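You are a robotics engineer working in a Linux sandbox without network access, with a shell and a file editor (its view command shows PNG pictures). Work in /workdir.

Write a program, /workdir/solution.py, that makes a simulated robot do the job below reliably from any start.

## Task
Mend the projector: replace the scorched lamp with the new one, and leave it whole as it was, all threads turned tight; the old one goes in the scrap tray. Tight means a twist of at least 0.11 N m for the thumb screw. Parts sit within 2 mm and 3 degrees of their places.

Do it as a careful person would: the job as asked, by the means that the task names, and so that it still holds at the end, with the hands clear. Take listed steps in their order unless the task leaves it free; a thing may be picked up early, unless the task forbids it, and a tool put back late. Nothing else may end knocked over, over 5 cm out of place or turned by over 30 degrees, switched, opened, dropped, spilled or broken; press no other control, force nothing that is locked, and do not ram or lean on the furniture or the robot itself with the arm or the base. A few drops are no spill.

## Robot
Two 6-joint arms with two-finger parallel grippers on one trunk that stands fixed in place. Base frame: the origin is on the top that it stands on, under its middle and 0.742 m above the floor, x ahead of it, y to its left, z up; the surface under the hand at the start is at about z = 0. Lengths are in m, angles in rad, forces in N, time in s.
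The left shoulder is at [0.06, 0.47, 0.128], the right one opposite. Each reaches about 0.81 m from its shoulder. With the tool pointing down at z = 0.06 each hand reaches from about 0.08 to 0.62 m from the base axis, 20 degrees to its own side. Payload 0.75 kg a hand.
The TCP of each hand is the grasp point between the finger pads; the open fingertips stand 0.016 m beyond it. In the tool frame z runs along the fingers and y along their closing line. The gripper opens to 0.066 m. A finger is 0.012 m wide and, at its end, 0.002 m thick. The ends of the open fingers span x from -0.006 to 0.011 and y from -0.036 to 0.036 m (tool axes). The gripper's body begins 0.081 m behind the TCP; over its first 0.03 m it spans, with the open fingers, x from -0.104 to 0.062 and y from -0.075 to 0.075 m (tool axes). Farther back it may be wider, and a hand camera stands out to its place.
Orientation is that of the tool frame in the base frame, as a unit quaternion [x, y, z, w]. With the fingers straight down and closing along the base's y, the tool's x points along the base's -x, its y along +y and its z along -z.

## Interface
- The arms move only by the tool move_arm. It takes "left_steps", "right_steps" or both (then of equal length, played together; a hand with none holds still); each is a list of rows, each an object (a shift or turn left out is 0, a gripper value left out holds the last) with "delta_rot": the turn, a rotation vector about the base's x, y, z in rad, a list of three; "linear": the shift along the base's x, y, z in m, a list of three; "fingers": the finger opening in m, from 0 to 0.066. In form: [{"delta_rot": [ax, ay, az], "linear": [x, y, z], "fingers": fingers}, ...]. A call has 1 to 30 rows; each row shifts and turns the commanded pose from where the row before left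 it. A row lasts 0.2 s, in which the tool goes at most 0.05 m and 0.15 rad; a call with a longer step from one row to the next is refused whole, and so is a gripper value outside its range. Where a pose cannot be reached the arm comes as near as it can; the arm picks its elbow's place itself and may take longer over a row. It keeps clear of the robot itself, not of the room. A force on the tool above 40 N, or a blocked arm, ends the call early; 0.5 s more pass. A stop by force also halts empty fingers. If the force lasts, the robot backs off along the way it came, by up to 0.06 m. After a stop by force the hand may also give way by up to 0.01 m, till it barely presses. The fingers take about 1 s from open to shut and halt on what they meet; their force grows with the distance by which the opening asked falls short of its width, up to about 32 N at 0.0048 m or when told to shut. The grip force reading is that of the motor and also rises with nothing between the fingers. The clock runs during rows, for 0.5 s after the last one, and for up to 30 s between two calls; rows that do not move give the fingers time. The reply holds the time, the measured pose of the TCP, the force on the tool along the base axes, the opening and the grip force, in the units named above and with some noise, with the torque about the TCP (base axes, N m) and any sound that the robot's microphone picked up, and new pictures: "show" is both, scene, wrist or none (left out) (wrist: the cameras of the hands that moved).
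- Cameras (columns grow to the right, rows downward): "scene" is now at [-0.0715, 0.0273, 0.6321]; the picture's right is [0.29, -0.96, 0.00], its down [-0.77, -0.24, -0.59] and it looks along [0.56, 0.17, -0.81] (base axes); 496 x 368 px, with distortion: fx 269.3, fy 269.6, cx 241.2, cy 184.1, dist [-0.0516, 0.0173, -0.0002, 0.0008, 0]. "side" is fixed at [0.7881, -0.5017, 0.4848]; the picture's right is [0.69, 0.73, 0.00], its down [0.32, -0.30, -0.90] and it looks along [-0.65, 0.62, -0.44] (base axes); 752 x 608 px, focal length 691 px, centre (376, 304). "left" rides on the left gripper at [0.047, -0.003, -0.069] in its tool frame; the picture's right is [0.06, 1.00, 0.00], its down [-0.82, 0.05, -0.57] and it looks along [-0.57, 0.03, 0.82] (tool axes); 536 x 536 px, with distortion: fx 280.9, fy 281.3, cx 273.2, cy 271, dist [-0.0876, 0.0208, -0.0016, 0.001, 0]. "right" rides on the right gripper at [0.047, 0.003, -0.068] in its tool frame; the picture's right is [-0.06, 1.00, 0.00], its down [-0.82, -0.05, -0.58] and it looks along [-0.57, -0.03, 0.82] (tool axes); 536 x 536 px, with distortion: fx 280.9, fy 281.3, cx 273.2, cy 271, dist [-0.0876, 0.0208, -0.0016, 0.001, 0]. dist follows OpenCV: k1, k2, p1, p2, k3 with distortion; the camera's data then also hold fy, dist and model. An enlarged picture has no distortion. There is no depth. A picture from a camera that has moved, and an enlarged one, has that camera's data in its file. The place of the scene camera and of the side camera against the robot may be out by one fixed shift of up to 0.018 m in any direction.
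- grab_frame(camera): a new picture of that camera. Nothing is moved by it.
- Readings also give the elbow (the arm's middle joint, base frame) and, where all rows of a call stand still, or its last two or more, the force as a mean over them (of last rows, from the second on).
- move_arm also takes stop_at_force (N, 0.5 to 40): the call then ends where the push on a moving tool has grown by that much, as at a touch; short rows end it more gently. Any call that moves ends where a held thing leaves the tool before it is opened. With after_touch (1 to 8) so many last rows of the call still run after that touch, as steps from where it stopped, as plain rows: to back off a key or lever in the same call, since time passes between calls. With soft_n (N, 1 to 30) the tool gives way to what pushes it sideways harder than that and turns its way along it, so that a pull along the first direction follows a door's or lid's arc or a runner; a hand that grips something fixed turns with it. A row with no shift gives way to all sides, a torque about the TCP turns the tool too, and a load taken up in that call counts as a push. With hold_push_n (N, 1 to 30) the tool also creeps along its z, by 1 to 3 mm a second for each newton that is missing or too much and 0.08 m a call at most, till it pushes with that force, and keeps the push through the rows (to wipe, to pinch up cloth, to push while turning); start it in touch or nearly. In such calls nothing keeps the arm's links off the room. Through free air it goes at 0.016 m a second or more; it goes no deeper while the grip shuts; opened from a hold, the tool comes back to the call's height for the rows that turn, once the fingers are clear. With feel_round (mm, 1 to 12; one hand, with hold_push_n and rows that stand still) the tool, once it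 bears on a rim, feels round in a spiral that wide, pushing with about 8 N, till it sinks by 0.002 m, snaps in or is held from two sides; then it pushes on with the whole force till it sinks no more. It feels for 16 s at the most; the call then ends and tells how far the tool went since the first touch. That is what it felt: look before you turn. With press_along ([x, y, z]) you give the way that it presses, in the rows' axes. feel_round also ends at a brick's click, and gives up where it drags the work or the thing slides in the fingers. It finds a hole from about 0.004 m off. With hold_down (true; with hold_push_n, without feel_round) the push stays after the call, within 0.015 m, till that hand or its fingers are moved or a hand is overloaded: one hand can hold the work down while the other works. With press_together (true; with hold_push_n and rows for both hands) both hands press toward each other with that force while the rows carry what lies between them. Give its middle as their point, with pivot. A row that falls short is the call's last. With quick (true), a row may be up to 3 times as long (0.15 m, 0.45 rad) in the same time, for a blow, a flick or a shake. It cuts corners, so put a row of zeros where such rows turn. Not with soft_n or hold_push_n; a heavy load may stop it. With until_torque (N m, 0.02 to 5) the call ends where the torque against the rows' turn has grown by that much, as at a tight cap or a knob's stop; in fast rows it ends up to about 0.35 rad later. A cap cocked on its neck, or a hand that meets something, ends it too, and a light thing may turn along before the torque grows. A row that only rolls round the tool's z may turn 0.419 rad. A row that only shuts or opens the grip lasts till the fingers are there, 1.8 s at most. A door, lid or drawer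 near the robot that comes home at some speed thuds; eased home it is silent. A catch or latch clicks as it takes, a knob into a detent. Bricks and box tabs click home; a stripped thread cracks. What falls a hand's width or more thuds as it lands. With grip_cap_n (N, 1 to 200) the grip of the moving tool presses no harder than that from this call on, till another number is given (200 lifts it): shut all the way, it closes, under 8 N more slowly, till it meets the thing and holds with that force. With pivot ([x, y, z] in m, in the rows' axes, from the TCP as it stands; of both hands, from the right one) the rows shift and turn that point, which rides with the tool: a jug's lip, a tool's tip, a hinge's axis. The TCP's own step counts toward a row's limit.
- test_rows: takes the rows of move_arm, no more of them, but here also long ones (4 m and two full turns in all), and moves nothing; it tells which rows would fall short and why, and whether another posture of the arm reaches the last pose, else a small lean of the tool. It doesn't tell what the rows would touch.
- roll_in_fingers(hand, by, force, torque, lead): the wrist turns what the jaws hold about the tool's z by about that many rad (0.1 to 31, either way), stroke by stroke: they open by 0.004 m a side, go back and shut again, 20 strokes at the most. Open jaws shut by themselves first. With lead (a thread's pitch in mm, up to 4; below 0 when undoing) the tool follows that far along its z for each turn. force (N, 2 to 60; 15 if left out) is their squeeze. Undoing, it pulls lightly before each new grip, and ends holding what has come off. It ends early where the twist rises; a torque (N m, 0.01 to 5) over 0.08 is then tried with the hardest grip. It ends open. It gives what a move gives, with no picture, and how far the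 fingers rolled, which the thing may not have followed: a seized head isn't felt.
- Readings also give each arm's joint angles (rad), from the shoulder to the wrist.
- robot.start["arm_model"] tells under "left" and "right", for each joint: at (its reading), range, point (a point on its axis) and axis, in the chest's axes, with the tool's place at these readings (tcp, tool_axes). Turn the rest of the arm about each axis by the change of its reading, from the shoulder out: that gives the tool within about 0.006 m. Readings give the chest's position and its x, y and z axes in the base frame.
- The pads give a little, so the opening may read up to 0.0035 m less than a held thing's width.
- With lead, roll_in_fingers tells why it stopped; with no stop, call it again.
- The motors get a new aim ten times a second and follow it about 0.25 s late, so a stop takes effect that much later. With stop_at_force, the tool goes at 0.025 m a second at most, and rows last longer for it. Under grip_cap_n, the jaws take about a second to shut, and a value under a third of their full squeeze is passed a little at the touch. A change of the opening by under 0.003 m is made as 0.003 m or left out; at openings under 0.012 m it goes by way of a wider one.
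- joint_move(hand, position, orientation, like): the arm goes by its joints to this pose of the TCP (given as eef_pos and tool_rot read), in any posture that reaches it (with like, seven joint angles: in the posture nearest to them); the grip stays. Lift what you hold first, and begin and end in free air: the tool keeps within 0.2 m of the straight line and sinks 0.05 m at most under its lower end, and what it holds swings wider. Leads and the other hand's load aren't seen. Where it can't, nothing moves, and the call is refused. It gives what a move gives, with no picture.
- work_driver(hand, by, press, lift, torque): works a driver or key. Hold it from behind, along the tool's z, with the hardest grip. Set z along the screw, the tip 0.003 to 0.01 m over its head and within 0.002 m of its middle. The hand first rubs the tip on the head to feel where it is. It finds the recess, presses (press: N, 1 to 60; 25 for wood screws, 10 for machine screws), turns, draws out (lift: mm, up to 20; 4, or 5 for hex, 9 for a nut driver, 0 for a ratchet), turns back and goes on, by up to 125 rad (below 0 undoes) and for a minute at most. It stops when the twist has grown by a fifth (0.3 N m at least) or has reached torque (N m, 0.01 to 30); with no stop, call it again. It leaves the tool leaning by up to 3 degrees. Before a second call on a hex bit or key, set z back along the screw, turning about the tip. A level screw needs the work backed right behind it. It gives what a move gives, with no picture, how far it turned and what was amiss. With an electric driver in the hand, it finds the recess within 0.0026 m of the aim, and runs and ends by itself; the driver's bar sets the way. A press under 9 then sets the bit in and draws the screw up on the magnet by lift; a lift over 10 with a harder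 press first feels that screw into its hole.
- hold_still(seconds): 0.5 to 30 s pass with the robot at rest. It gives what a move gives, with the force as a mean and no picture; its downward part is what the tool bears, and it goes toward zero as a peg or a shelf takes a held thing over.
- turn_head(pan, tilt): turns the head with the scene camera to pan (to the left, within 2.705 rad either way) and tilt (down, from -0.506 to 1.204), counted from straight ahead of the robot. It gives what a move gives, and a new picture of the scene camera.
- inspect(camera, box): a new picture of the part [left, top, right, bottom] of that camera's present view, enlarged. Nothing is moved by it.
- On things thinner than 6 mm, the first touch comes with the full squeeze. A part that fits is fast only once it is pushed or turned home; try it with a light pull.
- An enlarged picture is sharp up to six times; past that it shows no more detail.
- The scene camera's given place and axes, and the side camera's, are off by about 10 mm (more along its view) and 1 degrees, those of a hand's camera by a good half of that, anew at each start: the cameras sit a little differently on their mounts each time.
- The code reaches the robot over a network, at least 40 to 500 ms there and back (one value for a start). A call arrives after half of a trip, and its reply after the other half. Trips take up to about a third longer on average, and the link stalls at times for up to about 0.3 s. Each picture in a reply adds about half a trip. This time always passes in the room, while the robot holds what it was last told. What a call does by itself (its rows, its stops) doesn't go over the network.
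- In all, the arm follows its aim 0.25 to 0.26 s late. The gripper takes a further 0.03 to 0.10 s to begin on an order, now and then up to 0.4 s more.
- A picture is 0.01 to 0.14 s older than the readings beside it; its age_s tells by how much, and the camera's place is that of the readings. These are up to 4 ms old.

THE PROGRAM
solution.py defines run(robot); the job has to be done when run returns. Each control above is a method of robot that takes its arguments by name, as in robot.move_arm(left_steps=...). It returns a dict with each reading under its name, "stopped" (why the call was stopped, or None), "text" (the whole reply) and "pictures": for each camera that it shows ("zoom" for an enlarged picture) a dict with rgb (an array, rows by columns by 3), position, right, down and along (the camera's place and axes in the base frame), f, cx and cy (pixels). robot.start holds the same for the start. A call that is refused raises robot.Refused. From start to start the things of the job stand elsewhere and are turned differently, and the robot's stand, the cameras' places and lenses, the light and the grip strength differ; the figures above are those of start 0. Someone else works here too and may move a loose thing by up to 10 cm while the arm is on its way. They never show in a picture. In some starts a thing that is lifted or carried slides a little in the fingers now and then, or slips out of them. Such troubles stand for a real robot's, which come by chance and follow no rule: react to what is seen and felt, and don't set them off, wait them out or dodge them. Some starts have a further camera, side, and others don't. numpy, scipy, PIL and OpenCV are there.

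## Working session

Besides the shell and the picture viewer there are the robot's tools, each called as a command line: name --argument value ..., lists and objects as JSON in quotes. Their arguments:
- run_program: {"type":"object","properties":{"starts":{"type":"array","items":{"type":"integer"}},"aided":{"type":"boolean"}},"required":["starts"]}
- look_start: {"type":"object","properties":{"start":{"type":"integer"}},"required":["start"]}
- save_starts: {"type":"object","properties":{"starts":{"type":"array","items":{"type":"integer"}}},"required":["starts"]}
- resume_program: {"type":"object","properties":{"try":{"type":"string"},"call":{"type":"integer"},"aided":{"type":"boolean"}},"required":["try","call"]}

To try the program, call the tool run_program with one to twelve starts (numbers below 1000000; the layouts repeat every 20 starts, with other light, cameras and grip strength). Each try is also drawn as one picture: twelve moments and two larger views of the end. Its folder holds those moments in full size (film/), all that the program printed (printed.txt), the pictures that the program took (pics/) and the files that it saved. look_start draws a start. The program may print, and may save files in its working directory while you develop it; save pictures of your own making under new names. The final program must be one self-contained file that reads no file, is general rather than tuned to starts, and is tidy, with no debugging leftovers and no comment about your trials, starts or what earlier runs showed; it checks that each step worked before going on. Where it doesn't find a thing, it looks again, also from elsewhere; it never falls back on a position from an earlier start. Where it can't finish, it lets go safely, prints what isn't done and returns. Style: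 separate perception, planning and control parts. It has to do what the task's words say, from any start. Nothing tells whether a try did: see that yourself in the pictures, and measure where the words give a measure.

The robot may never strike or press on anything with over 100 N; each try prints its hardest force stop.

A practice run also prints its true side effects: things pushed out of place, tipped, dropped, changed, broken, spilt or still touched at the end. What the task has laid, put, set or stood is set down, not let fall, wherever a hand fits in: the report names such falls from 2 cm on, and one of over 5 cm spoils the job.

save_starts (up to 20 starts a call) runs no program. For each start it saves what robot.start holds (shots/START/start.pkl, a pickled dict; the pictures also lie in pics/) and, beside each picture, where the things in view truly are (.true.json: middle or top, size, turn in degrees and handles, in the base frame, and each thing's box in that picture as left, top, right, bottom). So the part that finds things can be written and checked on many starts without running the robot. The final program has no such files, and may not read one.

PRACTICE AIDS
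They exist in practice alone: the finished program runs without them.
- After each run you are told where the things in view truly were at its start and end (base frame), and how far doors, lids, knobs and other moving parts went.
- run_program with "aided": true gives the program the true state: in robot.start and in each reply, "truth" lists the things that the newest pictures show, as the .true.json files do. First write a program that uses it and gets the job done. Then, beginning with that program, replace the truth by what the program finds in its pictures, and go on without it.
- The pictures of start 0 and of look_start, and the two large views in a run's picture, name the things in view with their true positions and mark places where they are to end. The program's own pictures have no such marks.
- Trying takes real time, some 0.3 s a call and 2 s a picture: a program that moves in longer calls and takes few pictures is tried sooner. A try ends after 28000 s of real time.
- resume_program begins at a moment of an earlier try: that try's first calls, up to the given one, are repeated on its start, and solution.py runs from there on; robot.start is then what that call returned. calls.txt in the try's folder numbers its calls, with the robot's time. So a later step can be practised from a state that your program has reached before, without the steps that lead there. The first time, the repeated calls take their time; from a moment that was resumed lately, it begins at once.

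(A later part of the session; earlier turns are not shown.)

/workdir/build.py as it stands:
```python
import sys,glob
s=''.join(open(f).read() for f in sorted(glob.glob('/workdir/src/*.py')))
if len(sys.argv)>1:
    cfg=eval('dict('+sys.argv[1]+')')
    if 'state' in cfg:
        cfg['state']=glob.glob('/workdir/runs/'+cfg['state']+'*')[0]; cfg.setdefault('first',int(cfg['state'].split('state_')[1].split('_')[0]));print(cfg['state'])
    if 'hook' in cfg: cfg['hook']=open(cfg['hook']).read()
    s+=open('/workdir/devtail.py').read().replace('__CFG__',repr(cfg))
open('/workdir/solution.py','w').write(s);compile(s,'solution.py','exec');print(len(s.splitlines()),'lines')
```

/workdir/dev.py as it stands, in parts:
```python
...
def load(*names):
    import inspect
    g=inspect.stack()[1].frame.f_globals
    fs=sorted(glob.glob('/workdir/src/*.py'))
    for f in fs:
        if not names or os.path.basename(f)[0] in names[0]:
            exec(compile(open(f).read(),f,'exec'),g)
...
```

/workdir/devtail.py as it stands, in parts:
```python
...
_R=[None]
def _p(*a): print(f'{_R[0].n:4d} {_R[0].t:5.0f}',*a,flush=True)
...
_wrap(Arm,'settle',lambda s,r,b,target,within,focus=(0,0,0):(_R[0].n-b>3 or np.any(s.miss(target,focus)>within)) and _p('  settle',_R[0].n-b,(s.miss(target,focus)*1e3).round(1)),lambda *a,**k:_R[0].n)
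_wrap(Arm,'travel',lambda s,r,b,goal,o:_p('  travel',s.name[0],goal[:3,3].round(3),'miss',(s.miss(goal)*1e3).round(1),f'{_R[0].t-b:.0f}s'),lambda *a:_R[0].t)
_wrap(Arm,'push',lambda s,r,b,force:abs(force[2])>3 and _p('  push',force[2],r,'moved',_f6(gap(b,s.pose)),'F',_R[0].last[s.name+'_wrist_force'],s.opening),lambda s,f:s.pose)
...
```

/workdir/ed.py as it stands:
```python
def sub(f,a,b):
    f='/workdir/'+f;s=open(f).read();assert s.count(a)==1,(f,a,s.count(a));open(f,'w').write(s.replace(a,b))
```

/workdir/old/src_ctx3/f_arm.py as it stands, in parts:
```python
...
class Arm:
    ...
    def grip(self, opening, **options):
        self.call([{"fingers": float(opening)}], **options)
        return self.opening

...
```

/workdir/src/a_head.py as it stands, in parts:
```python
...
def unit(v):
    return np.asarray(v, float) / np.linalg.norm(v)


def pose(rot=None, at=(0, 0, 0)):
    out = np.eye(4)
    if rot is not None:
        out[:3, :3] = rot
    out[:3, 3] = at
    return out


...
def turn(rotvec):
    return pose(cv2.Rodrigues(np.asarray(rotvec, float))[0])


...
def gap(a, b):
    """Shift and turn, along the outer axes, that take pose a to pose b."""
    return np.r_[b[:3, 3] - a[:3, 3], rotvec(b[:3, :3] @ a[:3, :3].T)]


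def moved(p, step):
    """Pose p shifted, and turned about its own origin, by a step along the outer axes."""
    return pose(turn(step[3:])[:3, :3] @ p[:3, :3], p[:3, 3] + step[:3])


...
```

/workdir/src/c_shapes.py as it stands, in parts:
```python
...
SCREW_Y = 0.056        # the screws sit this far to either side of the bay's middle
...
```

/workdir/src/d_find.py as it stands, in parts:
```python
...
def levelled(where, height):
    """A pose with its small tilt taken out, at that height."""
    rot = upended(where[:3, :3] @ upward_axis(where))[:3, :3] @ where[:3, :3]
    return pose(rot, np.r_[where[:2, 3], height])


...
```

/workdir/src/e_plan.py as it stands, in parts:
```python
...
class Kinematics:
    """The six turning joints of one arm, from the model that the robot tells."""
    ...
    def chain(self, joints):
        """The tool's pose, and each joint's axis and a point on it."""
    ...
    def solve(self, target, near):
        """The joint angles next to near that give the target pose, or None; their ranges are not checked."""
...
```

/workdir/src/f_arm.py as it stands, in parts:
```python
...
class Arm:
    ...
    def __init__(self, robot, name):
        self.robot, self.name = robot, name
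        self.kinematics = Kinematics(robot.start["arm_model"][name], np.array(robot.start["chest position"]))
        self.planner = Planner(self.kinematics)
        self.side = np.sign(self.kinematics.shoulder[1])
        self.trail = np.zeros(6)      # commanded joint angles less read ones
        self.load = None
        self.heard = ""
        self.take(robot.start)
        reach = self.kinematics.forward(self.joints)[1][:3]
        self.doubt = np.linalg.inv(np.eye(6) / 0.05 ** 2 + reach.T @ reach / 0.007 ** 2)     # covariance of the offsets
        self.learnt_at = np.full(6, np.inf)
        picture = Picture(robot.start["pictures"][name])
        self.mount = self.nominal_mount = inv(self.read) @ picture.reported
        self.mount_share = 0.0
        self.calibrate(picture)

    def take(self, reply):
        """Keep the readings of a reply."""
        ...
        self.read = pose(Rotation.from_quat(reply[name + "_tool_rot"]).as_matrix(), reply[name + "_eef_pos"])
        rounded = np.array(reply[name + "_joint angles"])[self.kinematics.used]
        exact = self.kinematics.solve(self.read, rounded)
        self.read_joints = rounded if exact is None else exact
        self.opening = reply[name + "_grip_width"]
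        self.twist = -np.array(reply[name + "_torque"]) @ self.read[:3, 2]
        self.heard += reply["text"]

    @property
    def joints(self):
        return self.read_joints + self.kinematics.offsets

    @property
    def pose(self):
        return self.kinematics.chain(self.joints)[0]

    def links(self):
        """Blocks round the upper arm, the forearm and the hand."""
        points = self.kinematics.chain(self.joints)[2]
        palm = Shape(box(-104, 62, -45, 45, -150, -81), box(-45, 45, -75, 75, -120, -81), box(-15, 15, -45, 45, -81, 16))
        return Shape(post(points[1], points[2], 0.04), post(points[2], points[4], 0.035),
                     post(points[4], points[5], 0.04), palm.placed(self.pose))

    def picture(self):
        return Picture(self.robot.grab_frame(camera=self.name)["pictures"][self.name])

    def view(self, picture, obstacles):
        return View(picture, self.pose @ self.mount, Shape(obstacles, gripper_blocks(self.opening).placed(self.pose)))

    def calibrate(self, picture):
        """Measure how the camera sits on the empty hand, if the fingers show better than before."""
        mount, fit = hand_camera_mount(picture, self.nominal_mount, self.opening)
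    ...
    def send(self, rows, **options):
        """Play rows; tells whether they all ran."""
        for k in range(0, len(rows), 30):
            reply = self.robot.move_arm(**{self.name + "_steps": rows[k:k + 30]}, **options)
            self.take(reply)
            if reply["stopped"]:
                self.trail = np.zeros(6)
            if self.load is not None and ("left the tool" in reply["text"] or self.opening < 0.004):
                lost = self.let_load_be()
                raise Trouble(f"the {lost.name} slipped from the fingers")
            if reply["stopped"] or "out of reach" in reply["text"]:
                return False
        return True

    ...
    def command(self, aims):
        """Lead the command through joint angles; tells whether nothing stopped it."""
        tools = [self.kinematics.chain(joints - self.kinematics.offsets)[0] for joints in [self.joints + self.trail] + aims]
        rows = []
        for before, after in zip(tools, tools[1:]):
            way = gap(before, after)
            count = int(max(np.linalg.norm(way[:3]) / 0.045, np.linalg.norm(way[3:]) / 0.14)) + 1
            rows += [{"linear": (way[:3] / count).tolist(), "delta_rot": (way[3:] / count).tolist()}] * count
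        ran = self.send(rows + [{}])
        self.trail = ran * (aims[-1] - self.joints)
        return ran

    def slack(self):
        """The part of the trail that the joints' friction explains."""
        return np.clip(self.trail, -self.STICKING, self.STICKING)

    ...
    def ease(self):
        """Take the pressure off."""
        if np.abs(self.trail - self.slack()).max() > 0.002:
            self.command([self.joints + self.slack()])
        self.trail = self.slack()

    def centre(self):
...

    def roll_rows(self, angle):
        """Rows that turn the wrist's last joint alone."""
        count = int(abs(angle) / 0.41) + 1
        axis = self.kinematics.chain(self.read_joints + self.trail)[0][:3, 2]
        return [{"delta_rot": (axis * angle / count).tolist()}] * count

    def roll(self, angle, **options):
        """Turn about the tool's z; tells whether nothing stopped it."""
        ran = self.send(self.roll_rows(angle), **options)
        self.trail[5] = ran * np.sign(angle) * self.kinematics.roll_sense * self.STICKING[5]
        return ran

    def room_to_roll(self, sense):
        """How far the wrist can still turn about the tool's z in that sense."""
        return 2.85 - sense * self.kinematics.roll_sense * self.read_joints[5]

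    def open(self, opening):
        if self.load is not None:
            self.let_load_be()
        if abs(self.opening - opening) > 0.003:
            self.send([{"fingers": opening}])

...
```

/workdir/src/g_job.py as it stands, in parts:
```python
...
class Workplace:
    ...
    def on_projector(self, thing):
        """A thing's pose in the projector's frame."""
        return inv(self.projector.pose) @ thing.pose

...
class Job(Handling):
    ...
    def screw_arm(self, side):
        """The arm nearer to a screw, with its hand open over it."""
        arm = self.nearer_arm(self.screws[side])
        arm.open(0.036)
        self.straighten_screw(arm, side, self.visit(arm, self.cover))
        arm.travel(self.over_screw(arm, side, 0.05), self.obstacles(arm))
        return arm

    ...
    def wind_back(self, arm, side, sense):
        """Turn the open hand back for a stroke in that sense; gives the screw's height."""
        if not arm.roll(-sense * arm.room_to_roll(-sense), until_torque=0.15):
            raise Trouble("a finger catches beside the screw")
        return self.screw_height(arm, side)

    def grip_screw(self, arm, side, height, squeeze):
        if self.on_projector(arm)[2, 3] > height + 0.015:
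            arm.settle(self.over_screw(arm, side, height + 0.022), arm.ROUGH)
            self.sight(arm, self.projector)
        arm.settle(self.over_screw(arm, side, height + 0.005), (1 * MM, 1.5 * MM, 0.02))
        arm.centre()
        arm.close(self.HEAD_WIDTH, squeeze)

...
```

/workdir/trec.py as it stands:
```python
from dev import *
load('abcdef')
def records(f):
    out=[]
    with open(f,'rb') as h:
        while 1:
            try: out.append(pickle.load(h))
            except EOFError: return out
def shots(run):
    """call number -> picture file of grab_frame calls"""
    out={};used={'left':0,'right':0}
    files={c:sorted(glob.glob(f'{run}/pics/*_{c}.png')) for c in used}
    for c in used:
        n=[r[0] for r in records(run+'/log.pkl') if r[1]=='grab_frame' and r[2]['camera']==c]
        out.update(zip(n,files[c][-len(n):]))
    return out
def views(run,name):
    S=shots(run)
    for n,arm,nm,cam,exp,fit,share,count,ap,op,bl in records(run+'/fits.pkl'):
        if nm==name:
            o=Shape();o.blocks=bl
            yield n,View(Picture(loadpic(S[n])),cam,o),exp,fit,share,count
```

View /workdir/v/a.png

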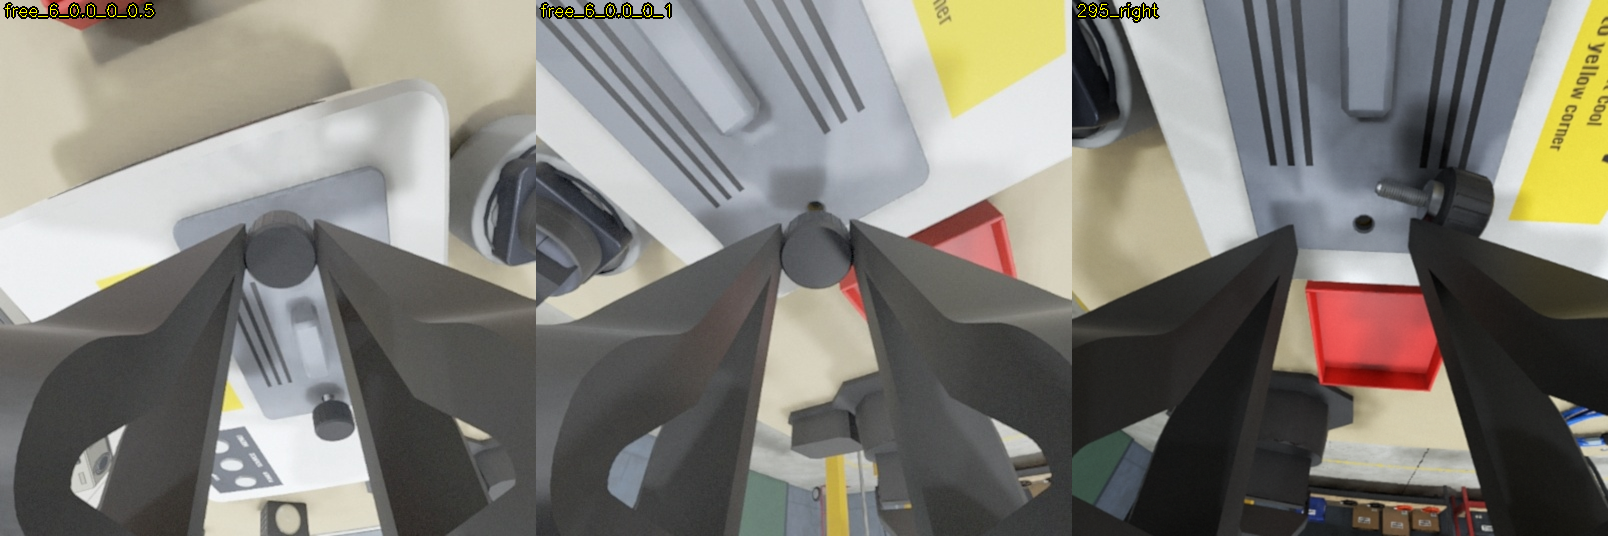

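```bash
cd /workdir && cat > tcmd.py <<'E'
from trec import *
run,h=sys.argv[1],sys.argv[2]
np.set_printoptions(precision=1,suppress=True,linewidth=200)
run=glob.glob('runs/'+run+'*')[0]
st=pickle.load(open(f'shots/{int(run.split("start")[1])%20}/start.pkl','rb'))
K=Kinematics(st['arm_model'][h],np.array(st['chest position']))
rd=lambda r:pose(Rotation.from_quat(r[h+'_tool_rot']).as_matrix(),r[h+'_eef_pos'])
R=records(run+'/log.pkl');C=None
for n,k,arg,r in R:
    if k!='move_arm': continue
    if C is None:
        if h+'_steps' in arg: C=rd(st)
        else: C=rd(r)
        print('start',C[:3,3]*1e3,np.degrees(C[:2,2]))
        if len(sys.argv)>3: C=pose(turn(Y*np.pi)[:3,:3],C[:3,3])
    if h+'_steps' not in arg: continue
    rows=arg[h+'_steps'];z0=C[:3,2].copy()
    for x in rows: C=moved(C,np.r_[x.get('linear',[0,0,0]),x.get('delta_rot',[0,0,0])])
    M=rd(r)
    if r.get('stopped'): C=M;print(n,'STOP')
    w=np.array(rows[0].get('delta_rot',[0,0,0.]))
    q=np.array(r[h+'_joint angles'])[K.used];qm=K.solve(M,q);qc=K.solve(C,q)
    if np.linalg.norm(w)>.3: print(n,'roll axis off',np.degrees((unit(w)*np.sign(w@z0)-z0)[:2]),'cmd-read',gap(M,C)[:3]*1e3,np.degrees(gap(M,C)[3:]),(qc-qm)*1e3)
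    elif len(rows)>6 and qc is not None: print(n,'   travel cmd-read',gap(M,C)[:3]*1e3,np.degrees(gap(M,C)[3:]),(qc-qm)*1e3)
E
python3 tcmd.py 025_start21 right; python3 tcmd.py 025_start22 right | head -50
```

```text
start [278.2 -75.  290.8] [-0.3 -0.8]
2    travel cmd-read [ 1.2  0.8 -6.2] [-1.   0.6  0.1] [ 15.6   9.3  12.  -16.9 -11.7  12.8]
175    travel cmd-read [ 1.4  2.6 -0.7] [ 0.1 -1.1  0.2] [  5.8   7.6  -9.8 -18.3  -3.4  -0.6]
177    travel cmd-read [1.5 1.6 3.5] [ 1.3 -1.3  0.1] [  5.  -13.6   8.3 -16.1 -21.9   6.2]
178 roll axis off [-1.3 -0.8] cmd-read [ 2.6  4.5 -2. ] [ 1.6  1.  -0.2] [-14.    3.    2.6  24.  -27.2 -13.3]
188 roll axis off [ 0.8 -1.7] cmd-read [ 0.8  2.7 -0.4] [2.6 0.4 0.5] [ -8.7 -18.1  28.8  18.9 -53.8 -21.6]
190 roll axis off [ 0.3 -2.3] cmd-read [0.  1.6 4.3] [ 2.4  0.5 -0.2] [ -8.1 -22.6  19.2  20.3 -34.2  -9.5]
197 roll axis off [ 0.7 -1.8] cmd-read [1.2 5.  0.2] [3.  0.3 0.7] [ -8.1 -15.1  22.4  18.5 -56.5 -23.4]
199 roll axis off [ 0.4 -2.2] cmd-read [0.4 1.3 4.6] [2.3 0.6 0. ] [ -9.6 -22.7  18.3  21.5 -31.9 -15.3]
205 roll axis off [ 0.7 -1.8] cmd-read [2.7 3.4 0.3] [2.6 0.4 0.4] [-12.9 -14.8  21.6  19.5 -50.  -22.7]
207 roll axis off [ 0.4 -2.3] cmd-read [0.8 2.  4.1] [ 2.3  0.5 -0.3] [ -9.1 -19.3  15.1  19.3 -31.8  -8.7]
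214 roll axis off [ 0.8 -1.6] cmd-read [ 2.   2.7 -0.1] [2.6 0.4 0.5] [-11.4 -17.3  26.7  18.9 -52.4 -24.3]
216 roll axis off [ 0.6 -1.9] cmd-read [1.2 1.7 1.6] [1.9 0.6 0.2] [-10.5 -14.2  16.   19.8 -31.9 -19.3]
224 roll axis off [ 0.8 -1.8] cmd-read [0.3 1.5 0.1] [2.3 0.5 0.5] [ -8.7 -18.6  27.6  20.  -45.3 -22.2]
226 roll axis off [ 0.  -2.5] cmd-read [0.4 2.1 4.6] [ 2.2  0.6 -0. ] [ -8.5 -18.9  12.8  20.2 -28.1 -12.8]
232 roll axis off [ 0.8 -1.6] cmd-read [ 0.7  2.8 -0.3] [2.3 0.4 0.9] [ -8.5 -14.3  22.9  18.9 -46.  -27.8]
234 roll axis off [ 0.5 -2. ] cmd-read [0.2 1.9 4.6] [2.1 0.7 0. ] [ -9.5 -18.1  11.5  22.6 -25.8 -15. ]
240 roll axis off [ 0.9 -1.3] cmd-read [ 0.1  1.5 -0.1] [2.3 0.4 0.6] [ -7.2 -18.7  28.7  17.7 -46.7 -21.8]
242 roll axis off [ 0.3 -2.2] cmd-read [0.2 2.  4.5] [2.2 0.6 0.5] [ -8.3 -18.9  13.3  20.6 -28.5 -22.3]
253 STOP
253 roll axis off [ 0.7 -2.1] cmd-read [0. 0. 0.] [0. 0. 0.] [0. 0. 0. 0. 0. 0.]
255 roll axis off [-0.  0.] cmd-read [ 0.2 -1.7  4.4] [ 0.8 -1.2 -0.3] [  6.4 -20.5  15.5 -17.3 -13.1  16.1]
260    travel cmd-read [-1.7 -0.   0.9] [ 2.2 -0.3  0.9] [  2.2 -34.1  50.9   2.9 -54.6 -13.8]
261    travel cmd-read [-0.8 -0.1  1.5] [2.1 0.3 0.4] [ -4.2 -34.6  52.4  14.  -51.2  -8.7]
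269    travel cmd-read [ 2.9 -1.1 -0.4] [ 0.8 -1.6 -0. ] [-15.2  -8.6  10.   15.6 -28.6 -14.3]
start [287.6 -25.9 262.9] [-0.3 -0.9]
2    travel cmd-read [ 3.   0.3 -3.2] [-1.3 -0.2 -0. ] [ 18.2   6.3   4.8 -23.  -15.6  17.2]
152    travel cmd-read [-0.6  3.5  1.3] [ 0.4 -1.2  0. ] [ 11.3   3.4  -7.4 -21.3  -8.6   9.2]
154    travel cmd-read [2.2 2.  0.7] [ 0.1 -1.7 -0.1] [  7.8   1.   -3.5 -26.2  -9.   11. ]
155 roll axis off [-1.6 -0.6] cmd-read [1.9 2.1 0.5] [ 1.6  0.8 -0.6] [-11.3  -7.4   9.8  22.6 -23.9   0. ]
166 roll axis off [ 0.9 -1.7] cmd-read [0.9 2.7 3.7] [3.1 0.2 0.5] [ -8.5 -29.8  36.   21.3 -57.3 -18.4]
168 roll axis off [ 0.3 -2.4] cmd-read [0.2 0.7 9.9] [ 2.5  0.2 -0.5] [ -7.4 -33.   20.8  18.6 -28.2  -1.3]
176 roll axis off [ 0.6 -2. ] cmd-read [2.2 2.  4.8] [2.8 0.3 0.1] [-11.2 -26.3  26.5  20.5 -45.2 -14.4]
178 roll axis off [ 0.3 -2.6] cmd-read [ 0.9  1.  10.2] [ 2.4  0.4 -0.4] [ -9.1 -28.4  12.1  20.1 -20.8  -4.2]
187 roll axis off [ 0.7 -1.6] cmd-read [ 1.2 -0.2  2.4] [2.2 0.6 0.1] [-11.7 -26.2  34.5  22.4 -42.5 -14.2]
189 roll axis off [ 0.4 -2.3] cmd-read [0.7 1.2 9.6] [ 2.5  0.4 -0.1] [ -8.8 -29.4  15.7  20.3 -25.8  -8.3]
197 roll axis off [ 0.4 -2.1] cmd-read [0.1 2.  3.4] [2.7 0.5 0.3] [ -8.1 -26.5  31.4  22.4 -47.4 -14.3]
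199 roll axis off [ 0.2 -2.8] cmd-read [0.3 1.7 9.6] [ 2.7  0.6 -0.4] [ -9.5 -29.4  15.6  24.8 -27.3  -5.6]
206 roll axis off [ 0.7 -1.8] cmd-read [1.8 2.4 3. ] [2.8 0.2 0.3] [ -9.5 -24.7  30.   18.4 -50.7 -14.9]
208 roll axis off [ 0.3 -2. ] cmd-read [1.  0.9 7.6] [ 2.3  0.5 -0.2] [-10.3 -25.   15.4  22.  -24.9  -9.2]
216 roll axis off [ 0.6 -1.6] cmd-read [2.1 2.6 2.7] [2.7 0.3 0.3] [-10.4 -22.8  28.1  19.9 -49.5 -16. ]
218 roll axis off [ 0.3 -2.4] cmd-read [ 0.5  1.4 10.1] [ 2.4  0.2 -0.4] [ -7.  -28.2  12.4  17.5 -22.5  -2.2]
226 roll axis off [ 0.7 -1.6] cmd-read [1.7 1.7 2.8] [2.6 0.3 0.2] [-10.5 -24.7  31.   20.4 -47.8 -14.7]
228 roll axis off [ 0.2 -2.3] cmd-read [ 0.9  1.  10.6] [ 2.5  0.3 -0.6] [ -8.9 -30.2  14.   19.3 -23.3  -0.1]
238 roll axis off [ 0.9 -1.7] cmd-read [-0.8  0.7  2.6] [2.2 0.5 0.6] [ -6.4 -25.9  33.3  20.2 -41.7 -17.5]
240 roll axis off [ 0.7 -2.2] cmd-read [1.9 1.3 9. ] [ 2.5  0.4 -0.3] [-11.6 -26.3  12.5  21.2 -24.6  -8.7]
243    travel cmd-read [ 2.5  0.7 -0.7] [-1.5 -0.6  0.1] [ 20.9   1.    1.2 -25.2 -12.6  17.7]
273    travel cmd-read [0.6 3.5 1.2] [ 0.4 -1.3 -0.1] [  9.    4.2  -8.  -21.6  -9.3   9.2]
276    travel cmd-read [ 3.5  1.7 -2.2] [ 0.4 -1.3 -0.3] [  2.8   0.8   7.8 -22.4 -24.1  10.3]
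294    travel cmd-read [ 2.6  3.3 11.3] [ 1.7 -1.8 -0.5] [  5.5 -13.  -10.  -22.8 -16.   12.4]
295    travel cmd-read [ 2.3  3.4 -5.2] [ 0.4 -1.4 -0.2] [ 11.9   6.4  13.7 -12.  -44.8  11.2]
303    travel cmd-read [ 3.7  0.9 -1.6] [-1.3 -0.4 -0.1] [ 18.8   8.   -1.3 -21.7 -12.1  21. ]
485    travel cmd-read [2.3 3.7 3.1] [ 0.4 -1.2  0. ] [  5.    7.3 -19.5 -18.8  -1.1   2.9]
487    travel cmd-read [5.4 2.7 0.8] [ 0.3 -1.3 -0.1] [ -0.4   8.2 -15.9 -20.1  -4.3   2.6]
488 roll axis off [-1.3 -0.8] cmd-read [2.7 2.7 2. ] [2.1 0.5 0.2] [-11.3 -12.7  13.2  19.8 -32.8 -14.8]
498 roll axis off [ 0.6 -2.5] cmd-read [ 1.2  0.7 -3. ] [ 1.1  1.  -0.6] [-11.3  -3.6  16.   23.5 -23.7  -2.9]
501 roll axis off [ 0.6 -2.3] cmd-read [ 3.5  1.  10.4] [3.4 0.2 0.2] [-15.  -38.9  29.   22.1 -45.3 -20. ]
509 roll axis off [ 0.4 -2.5] cmd-read [ 0.9  0.6 -3. ] [ 0.6  1.  -0.4] [ -9.7   1.7   7.2  20.8 -12.9  -5.8]
512 roll axis off [ 0.6 -2.2] cmd-read [ 4.   0.1 10.3] [ 3.1  0.1 -0. ] [-15.6 -38.1  28.   19.7 -41.  -17. ]
520 roll axis off [ 0.5 -2.1] cmd-read [ 2.4 -1.8 -4.4] [ 0.5  1.  -0.7] [-14.3  -3.4  20.4  20.4 -19.6  -4.8]
523 roll axis off [ 0.5 -2.2] cmd-read [ 3.3  1.2 10.1] [3.3 0.1 0.1] [-14.1 -36.8  26.2  20.7 -42.9 -16.9]
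532 roll axis off [-0.  -2.5] cmd-read [ 2.9  0.2 -3.9] [ 1.1  0.8 -0.8] [-13.6  -4.7  20.8  20.2 -30.1  -1.7]
535 roll axis off [ 0.3 -2.5] cmd-read [ 3.6  1.7 10.5] [ 3.3  0.1 -0.2] [-14.1 -35.3  22.7  20.1 -41.8 -11.8]
544 roll axis off [ 0.4 -2.3] cmd-read [ 1.9  0.7 -3. ] [ 1.   1.1 -0.9] [-12.7  -0.8  11.2  23.2 -20.    0.4]
547 roll axis off [ 0.7 -2.1] cmd-read [ 3.8  0.9 10.3] [ 3.3  0.3 -0.2] [-16.2 -36.7  25.5  23.1 -41.3 -14.8]
557 roll axis off [ 0.2 -2.8] cmd-read [ 1.8  1.  -0.6] [ 1.1  0.9 -0.7] [-11.5  -2.9   7.1  21.3 -16.1  -2.6]
560 roll axis off [ 0.5 -2.5] cmd-read [ 4.1  1.2 10.2] [3.  0.2 0. ] [-15.5 -32.5  18.9  20.8 -35.6 -17.6]
569 STOP
569 roll axis off [ 0.3 -2.6] cmd-read [0. 0. 0.] [0. 0. 0.] [0. 0. 0. 0. 0. 0.]
572 roll axis off [-0.2 -0.2] cmd-read [-1.9  2.5 -0.5] [1.5 0.3 0.3] [ -0.5 -11.3  19.9  14.3 -31.9  -8.1]
588    travel cmd-read [-3.5 -0.  -5.3] [ 0.2 -2.  -0.9] [ 13.3 -31.6  45.5  -9.9 -45.   31.8]
589    travel cmd-read [ 0.9  0.3 -6.1] [-0.7 -1.6 -1. ] [ 10.3 -15.7  34.5 -12.2 -44.6  28.2]
```

```bash
cd /workdir && python3 tcmd.py 025_start21 right 1; python3 tcmd.py 025_start22 right 1| tail -n +20 | head -30;  python3 tcmd.py 025_start22 left 1| head -40; grep -h "eef_pos\|tool_rot" runs/025_start22/calls.txt | head -3
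```

```text
start [278.2 -75.  290.8] [-0.3 -0.8]
2    travel cmd-read [ 1.2  0.8 -6.2] [-0.2  0.2 -0.3] [  5.3   5.5  15.6  -3.  -17.3   9.3]
175    travel cmd-read [ 1.4  2.6 -0.7] [ 0.6 -0.4 -0.1] [  0.    1.9  -0.6  -4.1 -13.    1.9]
177    travel cmd-read [1.5 1.6 3.5] [ 1.8 -0.6 -0.3] [ -1.7 -17.4  13.9  -1.4 -29.4   2.7]
178 roll axis off [-0.6 -1.3] cmd-read [ 2.6  4.5 -2. ] [ 1.2  0.2 -0.6] [ -7.    4.2   0.7   8.7 -24.9   1.7]
188 roll axis off [-0.  -1.4] cmd-read [ 0.8  2.7 -0.4] [ 1.9 -0.1  0.1] [ -3.2 -11.9  19.4   6.4 -40.8  -6.4]
190 roll axis off [-0.2 -1.6] cmd-read [0.  1.6 4.3] [ 2.1 -0.3 -0.6] [ -0.9 -21.6  17.7   4.1 -32.2   8.2]
197 roll axis off [-0.1 -1.5] cmd-read [1.2 5.  0.2] [ 2.3 -0.2  0.3] [ -2.6  -8.8  12.9   6.1 -43.4  -8.5]
199 roll axis off [-0.1 -1.5] cmd-read [0.4 1.3 4.6] [ 2.  -0.2 -0.3] [ -2.5 -21.8  16.8   5.4 -29.9   2.1]
205 roll axis off [-0.1 -1.5] cmd-read [2.7 3.4 0.3] [ 1.9 -0.1 -0. ] [ -7.3  -8.6  12.3   7.  -37.   -7.6]
207 roll axis off [-0.2 -1.6] cmd-read [0.8 2.  4.1] [ 2.  -0.3 -0.7] [ -2.  -18.4  13.7   3.1 -29.9   8.9]
214 roll axis off [ 0.  -1.3] cmd-read [ 2.   2.7 -0.1] [ 1.9 -0.1  0.1] [ -5.8 -11.1  17.3   6.3 -39.5  -9.2]
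216 roll axis off [ 0.1 -1.2] cmd-read [1.2 1.7 1.6] [ 1.6 -0.2 -0.1] [ -3.3 -13.3  14.6   3.6 -30.   -1.7]
224 roll axis off [-0.  -1.5] cmd-read [0.3 1.5 0.1] [1.6 0.  0.2] [ -3.2 -12.3  18.2   7.5 -32.3  -7.2]
226 roll axis off [-0.5 -1.8] cmd-read [0.4 2.1 4.6] [ 1.9 -0.3 -0.4] [ -1.4 -18.   11.2   4.1 -26.2   4.7]
232 roll axis off [-0.1 -1.3] cmd-read [ 0.7  2.8 -0.3] [ 1.6 -0.1  0.5] [ -3.   -8.1  13.5   6.4 -33.1 -12.8]
234 roll axis off [ 0.  -1.3] cmd-read [0.2 1.9 4.6] [ 1.8 -0.1 -0.4] [ -2.4 -17.2  10.1   6.5 -23.9   2.4]
240 roll axis off [ 0.1 -1. ] cmd-read [ 0.1  1.5 -0.1] [ 1.6 -0.1  0.3] [ -1.6 -12.5  19.3   5.1 -33.8  -6.9]
242 roll axis off [-0.2 -1.5] cmd-read [0.2 2.  4.5] [ 1.9 -0.2  0.2] [ -1.2 -18.   11.7   4.5 -26.5  -5. ]
253 STOP
253 roll axis off [-0.2 -1.8] cmd-read [0. 0. 0.] [0. 0. 0.] [0. 0. 0. 0. 0. 0.]
255 roll axis off [-0.  0.] cmd-read [ 0.2 -1.7  4.4] [ 0.8 -1.2 -0.3] [  6.4 -20.5  15.5 -17.3 -13.1  16.1]
260    travel cmd-read [-1.7 -0.   0.9] [ 2.2 -0.3  0.9] [  2.2 -34.1  50.9   2.9 -54.6 -13.8]
261    travel cmd-read [-0.8 -0.1  1.5] [2.1 0.3 0.4] [ -4.2 -34.6  52.4  14.  -51.2  -8.7]
269    travel cmd-read [ 2.9 -1.1 -0.4] [ 0.8 -1.6 -0. ] [-15.2  -8.6  10.   15.6 -28.6 -14.3]
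238 roll axis off [-0.1 -1.3] cmd-read [-0.8  0.7  2.6] [ 1.4 -0.1  0.3] [ -0.8 -17.9  20.3   6.6 -26.2  -6.5]
240 roll axis off [ 0.1 -1.3] cmd-read [1.9 1.3 9. ] [ 2.1 -0.5 -0.5] [ -4.6 -25.6  11.4   4.  -23.3   3.9]
243    travel cmd-read [ 2.5  0.7 -0.7] [-0.6 -0.9 -0.2] [  9.6  -2.4   4.   -9.5 -17.5  12.4]
273    travel cmd-read [0.6 3.5 1.2] [ 1.  -0.4 -0. ] [  2.1   0.1  -1.1  -3.3 -17.4   3.2]
276    travel cmd-read [ 3.5  1.7 -2.2] [ 0.7 -0.4 -0.3] [ -4.3   1.8   6.7  -1.8 -22.   -0.8]
294    travel cmd-read [ 2.6  3.3 11.3] [ 2.  -0.8 -0.4] [ -1.4 -12.2 -10.9  -3.1 -14.5   5.1]
295    travel cmd-read [ 2.3  3.4 -5.2] [ 0.7 -0.4 -0.2] [  0.8  12.1   9.    7.6 -34.1  -6.4]
303    travel cmd-read [ 3.7  0.9 -1.6] [-0.3 -0.7 -0.4] [  7.1   4.4   1.3  -5.7 -17.3  14.3]
485    travel cmd-read [2.3 3.7 3.1] [ 1.  -0.4  0. ] [ -2.    3.3 -12.8  -0.5  -8.8  -2.7]
487    travel cmd-read [5.4 2.7 0.8] [ 0.8 -0.5 -0.4] [ -7.1   4.8 -10.7  -3.5 -10.3  -0. ]
488 roll axis off [-0.5 -1.3] cmd-read [2.7 2.7 2. ] [ 1.3 -0.1  0. ] [ -5.9  -3.7  -1.4   6.4 -16.9  -6.2]
498 roll axis off [ 0.1 -1.7] cmd-read [ 1.2  0.7 -3. ] [ 0.7  0.1 -0.8] [ -4.4  -2.9  14.8   6.4 -22.4   9.7]
501 roll axis off [-0.3 -2. ] cmd-read [ 3.5  1.  10.4] [ 2.6 -0.4 -0. ] [ -9.4 -30.9  15.8   8.4 -29.7  -9.1]
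509 roll axis off [-0.1 -1.7] cmd-read [ 0.9  0.6 -3. ] [ 0.2  0.1 -0.6] [ -2.7   2.5   6.    3.7 -11.4   7.1]
512 roll axis off [-0.3 -1.8] cmd-read [ 4.   0.1 10.3] [ 2.3 -0.4 -0.2] [-10.1 -30.2  15.    5.9 -25.5  -5.8]
520 roll axis off [ 0.  -1.3] cmd-read [ 2.4 -1.8 -4.4] [ 0.2  0.1 -0.9] [ -7.3  -2.7  19.2   3.3 -18.1   8.1]
523 roll axis off [-0.4 -1.8] cmd-read [ 3.3  1.2 10.1] [ 2.5 -0.4 -0.2] [ -8.5 -28.8  13.3   7.  -27.4  -5.7]
532 roll axis off [-0.6 -1.7] cmd-read [ 2.9  0.2 -3.9] [ 0.8 -0.1 -1. ] [ -6.6  -4.   19.6   2.9 -28.8  11.5]
535 roll axis off [-0.6 -2.1] cmd-read [ 3.6  1.7 10.5] [ 2.5 -0.5 -0.5] [ -8.5 -27.4   9.8   6.2 -26.2  -0.4]
544 roll axis off [-0.2 -1.4] cmd-read [ 1.9  0.7 -3. ] [ 0.6  0.2 -1.1] [ -5.7  -0.    9.9   6.1 -18.4  13.5]
547 roll axis off [-0.2 -1.7] cmd-read [ 3.8  0.9 10.3] [ 2.4 -0.3 -0.4] [-10.6 -28.7  12.5   9.3 -25.8  -3.6]
557 roll axis off [-0.4 -2. ] cmd-read [ 1.8  1.  -0.6] [ 0.7  0.  -0.9] [ -4.5  -2.3   5.9   4.  -14.8  10.6]
560 roll axis off [-0.4 -2.1] cmd-read [ 4.1  1.2 10.2] [ 2.2 -0.3 -0.2] [ -9.9 -24.5   5.9   7.  -20.   -6.3]
569 STOP
569 roll axis off [-0.3 -1.7] cmd-read [0. 0. 0.] [0. 0. 0.] [0. 0. 0. 0. 0. 0.]
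572 roll axis off [-0.2 -0.2] cmd-read [-1.9  2.5 -0.5] [1.5 0.3 0.3] [ -0.5 -11.3  19.9  14.3 -31.9  -8.1]
588    travel cmd-read [-3.5 -0.  -5.3] [ 0.2 -2.  -0.9] [ 13.3 -31.6  45.5  -9.9 -45.   31.8]
589    travel cmd-read [ 0.9  0.3 -6.1] [-0.7 -1.6 -1. ] [ 10.3 -15.7  34.5 -12.2 -44.6  28.2]
start [347.4 356.1 312.2] [-0.6  0.3]
1    travel cmd-read [ 76.1 129.6   4.5] [-0.2 -0.3  0.3] [-355.6  330.1 -371.    -0.9   39.6 -350.7]
4    travel cmd-read [ 75.6 126.8   9.7] [-0.6 -0.3 -0. ] [-299.9 -279.9  376.8   -0.2 -110.2 -300.2]
6    travel cmd-read [ 77.3 128.8   7.5] [-0.1 -0.5  0.3] [-356.5  333.4 -381.2    3.9   43.2 -349.8]
9    travel cmd-read [ 75.5 129.7   6. ] [ 0.2 -1.2  0.3] [-406.9  299.9 -312.6    5.6   -4.6 -402.5]
11    travel cmd-read [ 75.4 127.5   3.4] [-0.1 -0.3  0.6] [-443.1  291.1 -302.    -7.     4.6 -430.5]
27    travel cmd-read [ 79.3 129.2   9.7] [ 0.3 -0.7  0.2] [-224.   347.6 -548.7   -2.   191.3 -217.1]
35    travel cmd-read [ 76.5 129.1   8. ] [ 0.4 -0.8  0.3] [-205.   424.3 -650.1   -6.4  214.1 -194.7]
50    travel cmd-read [ 76.6 126.5   3.2] [ 0.4 -0.6 -0.5] [-423.   223.6 -286.7  -97.4 -292.2 -247.4]
60    travel cmd-read [ 76.1 129.2  15.8] [ 0.3 -1.8  0.3] [-228.3  381.7 -572.1    6.1  164.6 -220.9]
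63    travel cmd-read [ 74.1 125.5  10. ] [-0.7 -0.3 -0. ] [-305.1 -276.3  354.3    1.7  -92.  -305.4]
65    travel cmd-read [ 75.6 128.4  14.2] [-1.9 -0.4  0.4] [-375.2 -236.5  247.8   14.2  -37.8 -370.7]
66 roll axis off [-0.4  1.4] cmd-read [ 75.4 125.8   7.9] [-0.8 -0.6 -0.4] [-356.5 -217.8  249.5  -14.3  -45.3 -361.9]
75 roll axis off [-0.7  1.3] cmd-read [ 74.5 125.4   9.4] [-1.4 -0.8  0.5] [-364.8 -221.2  248.9    6.9  -48.1 -359.8]
77 roll axis off [-0.7  1.2] cmd-read [ 76.  126.8  14.1] [-1.5 -0.6  0.4] [-369.5 -231.2  246.5    9.3  -41.7 -364.8]
83 roll axis off [-0.6  1.2] cmd-read [ 76.4 126.4  10. ] [-1.6 -1.2  0.6] [-370.3 -223.9  249.4    4.8  -52.6 -361.8]
85 roll axis off [-0.7  1.3] cmd-read [ 74.7 127.2  14.2] [-1.9 -0.6  0.1] [-370.9 -235.3  250.6   15.4  -47.6 -374. ]
93 roll axis off [-0.6  1.2] cmd-read [ 75.7 126.7  10. ] [-1.4 -0.9  0.8] [-371.2 -222.3  247.     8.1  -45.8 -360. ]
95 roll axis off [-0.8  1.1] cmd-read [ 74.7 126.5  13.3] [-1.9 -0.5 -0. ] [-371.  -232.9  250.3   15.7  -49.7 -376.2]
103 roll axis off [-0.5  1. ] cmd-read [ 76.8 126.7  10.2] [-1.2 -0.8  0.6] [-371.1 -219.5  243.6    6.3  -43.9 -363.7]
105 roll axis off [-0.7  0.9] cmd-read [ 74.5 126.5  12.9] [-1.7 -0.6 -0.4] [-367.  -231.3  250.9   11.3  -50.6 -376.5]
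111 roll axis off [-0.5  1.2] cmd-read [ 75.8 126.8  10.3] [-1.1 -1.   0.8] [-367.  -220.6  244.1    0.2  -40.5 -354.9]
113 roll axis off [-0.5  1.3] cmd-read [ 75.9 127.1  14. ] [-1.5 -0.7  0.1] [-369.9 -231.3  245.9    8.1  -42.4 -371.2]
121 roll axis off [-0.4  1.3] cmd-read [ 76.2 126.6  11.2] [-1.4 -1.   0.6] [-370.  -222.9  243.8    4.7  -43.3 -362.7]
123 roll axis off [-0.5  1.5] cmd-read [ 75.1 127.1  14.3] [-1.6 -0.9  0.1] [-368.1 -232.6  246.2    7.9  -42.7 -368.8]
129 roll axis off [-0.2  0.9] cmd-read [ 74.2 126.4  10.3] [-1.  -0.6  0. ] [-366.4 -221.5  243.7    8.5  -35.8 -369. ]
131 roll axis off [-0.5  0.7] cmd-read [ 74.3 126.3  11.1] [-1.4 -0.6 -0.4] [-367.1 -228.2  250.4   11.5  -46.  -377.2]
135 roll axis off [-0.5  1.3] cmd-read [ 73.3 131.8  13. ] [-0.5 -0.4  0.2] [-368.1 -233.7  252.9    3.5  -21.6 -366.2]
137 roll axis off [-0.2  0.6] cmd-read [ 75.4 127.3  14. ] [-1.7 -0.7  0. ] [-369.2 -234.4  250.2    6.7  -42.8 -370.8]
144 roll axis off [-0.5  1.2] cmd-read [ 75.1 125.9  10.6] [-1.6 -1.   0.5] [-365.4 -226.5  250.7    4.4  -50.7 -359.2]
146 roll axis off [-0.7  1.3] cmd-read [ 75.5 127.3  13.5] [-1.6 -0.8  0.3] [-367.6 -234.3  251.5    7.2  -46.6 -365. ]
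149    travel cmd-read [ 73.  129.6   7.9] [-0.6 -0.7  0.8] [-523.3   55.9  -80.1    2.9   -2.6 -509. ]
150    travel cmd-read [ 75.5 128.6   8.2] [-0.1 -0.9  0.3] [-353.2  316.4 -376.6   -7.4   41.5 -349.3]
244    travel cmd-read [ 73.  124.9  10.5] [-0.9 -0.3  0. ] [-305.5 -268.5  341.8    4.4  -87.6 -305.2]
247    travel cmd-read [ 75.1 127.7  16.4] [-2.1 -0.6  0.4] [-362.2 -246.8  261.3   59.8  -17.3 -369.8]
258    travel cmd-read [ 73.3 129.6   8.3] [-0.9 -0.1  0.6] [-595.  -116.1   73.1   -1.9  125.1 -571. ]
269    travel cmd-read [ 75.2 125.5   7.4] [-0.8 -0.3  0.3] [-546.8 -177.   126.8    2.3   28.5 -541.7]
271    travel cmd-read [ 77.5 127.3   7.3] [-0.3 -1.3  0.7] [-357.2  322.  -367.5   10.9   27.1 -343.4]
304    travel cmd-read [ 78.6 129.3   7.7] [ 0.2 -1.   0.7] [-225.2  400.6 -567.2    7.8  149.3 -213.6]
306    travel cmd-read [ 78.8 127.4   8.9] [ 0.4 -0.7  0.2] [-226.4  362.3 -586.3  -45.9  164.5 -253. ]
```

```bash
cd /workdir && python3 - <<'E'
from ed import sub
f='src/f_arm.py'
sub(f,'''        self.trail = np.zeros(6)      # commanded joint angles less read ones
        self.load = None
        self.heard = ""
        self.take(robot.start)
''','''        self.load = None
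        self.heard = ""
        self.take(robot.start)
        self.aimed = levelled(self.read, self.read[2, 3])     # the commanded pose; the hands start pointing down
        self.sag = self.lead                                  # the part of the lead that only bears the arm's weight
''')
sub(f,'''    def links(self):''','''    @property
    def lead(self):
        """The commanded joint angles less the read ones."""
        commanded = self.kinematics.solve(self.aimed, self.read_joints)
        return np.zeros(6) if commanded is None else commanded - self.read_joints

    @property
    def trail(self):
        """The part of the lead that works against friction or presses on something."""
        return self.lead - self.sag

    @trail.setter
    def trail(self, trail):
        self.sag = self.lead - trail

    def links(self):''')
sub(f,'''            if reply["stopped"]:
                self.trail = np.zeros(6)
            if self.load''','''            ran = not reply["stopped"] and "out of reach" not in reply["text"]
            for row in rows[k:k + 30]:
                self.aimed = moved(self.aimed, np.r_[row.get("linear", [0, 0, 0]), row.get("delta_rot", [0, 0, 0])])
            if not ran:
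                self.aimed = self.read
            if self.load''')
sub(f,'''            if reply["stopped"] or "out of reach" in reply["text"]:
                return False''','''            if not ran:
                return False''')
sub(f,'''        tools = [self.kinematics.chain(joints - self.kinematics.offsets)[0] for joints in [self.joints + self.trail] + aims]
''','''        tools = [self.aimed] + [self.kinematics.chain(joints - self.kinematics.offsets + self.sag)[0] for joints in aims]
''')
sub(f,'''        ran = self.send(rows + [{}])
        self.trail = ran * (aims[-1] - self.joints)
        return ran
''','''        return self.send(rows + [{}])
''')
sub(f,'''            self.command([self.joints + self.slack()])
        self.trail = self.slack()
''','''            self.command([self.joints + self.slack()])
''')
sub(f,'''    def roll_rows(self, angle):
        """Rows that turn the wrist's last joint alone."""
        count = int(abs(angle) / 0.41) + 1
        axis = self.kinematics.chain(self.read_joints + self.trail)[0][:3, 2]
        return [{"delta_rot": (axis * angle / count).tolist()}] * count

    def roll(self, angle, **options):
        """Turn about the tool's z; tells whether nothing stopped it."""
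        ran = self.send(self.roll_rows(angle), **options)
        self.trail[5] = ran * np.sign(angle) * self.kinematics.roll_sense * self.STICKING[5]
        return ran
''','''    def roll(self, angle, **options):
        """Turn the wrist's last joint alone; tells whether nothing stopped it."""
        count = int(abs(angle) / 0.41) + 1
        return self.send([{"delta_rot": (self.aimed[:3, 2] * angle / count).tolist()}] * count, **options)
''')
sub('devtail.py',"f'{_R[0].t-b:.0f}s')","f'{_R[0].t-b:.0f}s','sag',(s.sag*1e3).round())")
E
cat > h_free.py <<'E'
def experiment(job):
    side=-1
    arm=job.screw_arm(side)
    def hand(): return (job.on_projector(arm)[:3,3]-[0,side*SCREW_Y,0])*1e3
    for i in range(16):
        h0=hand();h=job.wind_back(arm,side,-1);h1=hand();n=_R[0].n
        job.grip_screw(arm,side,h,20)
        out=[f'{h0} back {h1} grip({_R[0].n-n}) {hand()}']
        for part in(.5,1):
            ok=arm.roll(-arm.room_to_roll(-1)*part)
            out.append(f"op {arm.opening*1e3:.1f} {hand()} {np.degrees(arm.pose[:2,2])}")
            if i>6: pic=arm.picture();cv2.imwrite(f'free_{i:02d}_{part}.jpg',(255*(pic.rgb[:,:,::-1]/255.)**.55).astype('u1'))
        _p(' | '.join(out))
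        arm.open(.036)
    raise SystemExit
np.set_printoptions(precision=1)
if k==3: experiment(job)
E
python3 build.py "skip=(1,2),hook='h_free.py'"
```

```text
1981 lines
```

run_program --starts '[21]'

```text
start 21: the program ran to its end; ended at 229 s after 154 calls; force stops 0; side effects: none; picture: runs/028_start21/film.png
truly, at the start (base frame, m): lamp cover middle [0.171, -0.002, 0.115], turned -90.0 degrees; new lamp middle [0.2, 0.376, 0.03], turned -75.0 degrees; thumb screw middle [0.171, 0.054, 0.113], turned -90.0 degrees; thumb screw middle [0.171, -0.058, 0.113], turned -90.0 degrees; scrap tray top [0.19, -0.26, 0.004], turned -90.0 degrees; white projector middle [0.2, 0.05, 0.054], turned -90.0 degrees; leaflet middle [0.512, 0.131, 0.133], turned -94.0 degrees; scrap tray middle [0.19, -0.26, 0.014], turned -90.0 degrees
truly, at the end (base frame, m): lamp cover middle [0.171, -0.002, 0.115], turned -90.0 degrees; new lamp middle [0.2, 0.376, 0.03], turned -75.0 degrees; thumb screw middle [0.171, 0.054, 0.113], turned -90.0 degrees; thumb screw middle [0.171, -0.058, 0.117], turned 87.0 degrees; scrap tray top [0.19, -0.26, 0.004], turned -90.0 degrees; white projector middle [0.2, 0.05, 0.054], turned -90.0 degrees; scrap tray middle [0.19, -0.26, 0.014], turned -90.0 degrees; slide clicker middle [0.58, 0.63, 0.009], turned -65.0 degrees; leaflet middle [0.512, 0.131, 0.133], turned -94.0 degrees
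  36    71 [ 0.2 -1.4 27.7] back [ 0.9 -2.3 27.3] grip(4) [-0.1  0.9 26.9] | op 20.7 [-0.1 -0.8 26.8] [0.2 0.6] | op 20.4 [ 0.6  0.4 27.4] [0.2 0.9]
  39    76   screw -1 22.78
  44    83 [ 0.4  0.  27.4] back [ 1.  -0.7 26.1] grip(3) [ 0.5 -0.4 27.5] | op 20.7 [ 0.6  0.1 27.4] [-0.   0.7] | op 20.7 [ 0.4 -0.5 28. ] [0.1 0.3]
  47    88   screw -1 23.44
  51    94 [ 0.3 -1.  28.2] back [ 0.9  0.  27.9] grip(2) [ 0.3  0.5 28.1] | op 20.7 [ 0.4  0.1 28.3] [0.1 0.6] | op 20.7 [ 0.6  0.4 28.7] [0.3 0.4]
  54    99   screw -1 24.1
  60   108 [-0.1 -0.4 29. ] back [ 1.7  0.2 28.9] grip(4) [ 0.3  1.1 28.6] | op 20.7 [ 0.1 -0.9 28.9] [0.  0.5] | op 20.7 [ 0.7  0.7 29.2] [0.2 0.7]
  63   112   screw -1 24.93
  69   121 [ 0.5  0.  29.3] back [-0.3 -1.3 28.3] grip(4) [ 0.1  1.2 30.6] | op 20.4 [ 0.3 -1.1 30.6] [-0.1  0.3] | op 20.4 [ 0.8  0.3 32.6] [0.3 0.5]
  72   126   screw -1 25.12
  78   132 [ 0.8  0.3 32.6] back [-0.4 -0.7 31.2] grip(2) [ 0.2 -0.  31.2] | op 20.4 [ 0.4 -0.2 31.3] [-0.   0.6] | op 20.4 [ 0.5 -0.5 31.8] [-0.   0.6]
  81   137   screw -1 25.22
  87   144 [ 0.3 -0.7 31.9] back [-0.3 -0.5 30.7] grip(2) [ 0.2  0.4 30.8] | op 20.4 [ 0.4 -0.7 30.8] [-0.7  1. ] | op 20.4 [ 0.8  0.1 31.9] [-0.3  1. ]
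  90   149   screw -1 25.29
  96   156 [ 0.8  0.1 31.9] back [-0.1 -0.4 31.6] grip(2) [ 0.1 -0.2 31.6] | op 20.7 [ 0.6 -0.7 31.8] [-0.8  1.3] | op 20.7 [ 0.2 -0.9 33.2] [-0.6  1.1]
  99   161   screw -1 25.43
 106   168 [ 0.2 -0.9 33.2] back [ 0.  -0.3 32.8] grip(3) [-0.1  0.7 30.6] | op 20.7 [ 0.4 -0.7 30.9] [-0.2  0.4] | op 20.7 [ 0.7  0.4 31.5] [-0.   0.6]
 109   173   screw -1 25.28
 115   180 [ 0.4  0.1 31.5] back [ 0.4  0.5 31.3] grip(2) [ 0.4  0.4 31.3] | op 20.7 [ 0.6 -0.5 31.6] [-0.5  1. ] | op 20.7 [ 0.6 -0.2 32.1] [-0.2  0.8]
 118   185   screw -1 25.41
 125   193 [ 0.5 -0.3 32.5] back [ 0.8 -0.4 32.1] grip(3) [-0.3  0.3 30.8] | op 20.7 [-0.   0.  30.9] [-0.2  0.6] | op 20.7 [ 0.2 -0.4 31.2] [-0.1  0.5]
 128   197   screw -1 25.41
 134   204 [ 0.1 -0.6 31.2] back [ 0.7  0.1 31.2] grip(2) [ 0.3  0.3 31.2] | op 20.4 [ 0.2  0.2 31.3] [0.3 0.9] | op 20.4 [ 0.6 -0.2 33.1] [0.4 0.6]
 137   209   screw -1 25.34
 144   217 [ 0.6 -0.2 33.1] back [ 1.2 -0.9 31.3] grip(3) [-0.2 -0.3 30.8] | op 20.2 [-0.1  0.  30.8] [0.2 0.6] | op 20.2 [ 0.2 -0.9 31.6] [0.3 0.2]
 147   221   screw -1 25.61
 153   228 [ 0.1 -1.  31.6] back [ 0.2 -0.8 31. ] grip(2) [ 0.3 -0.4 31. ] | op 20.4 [ 0.   0.3 30.8] [-0.   0.7] | op 20.4 [ 0.1 -0.6 32.7] [0.3 0.3]
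 154   229 END cpu 5
```

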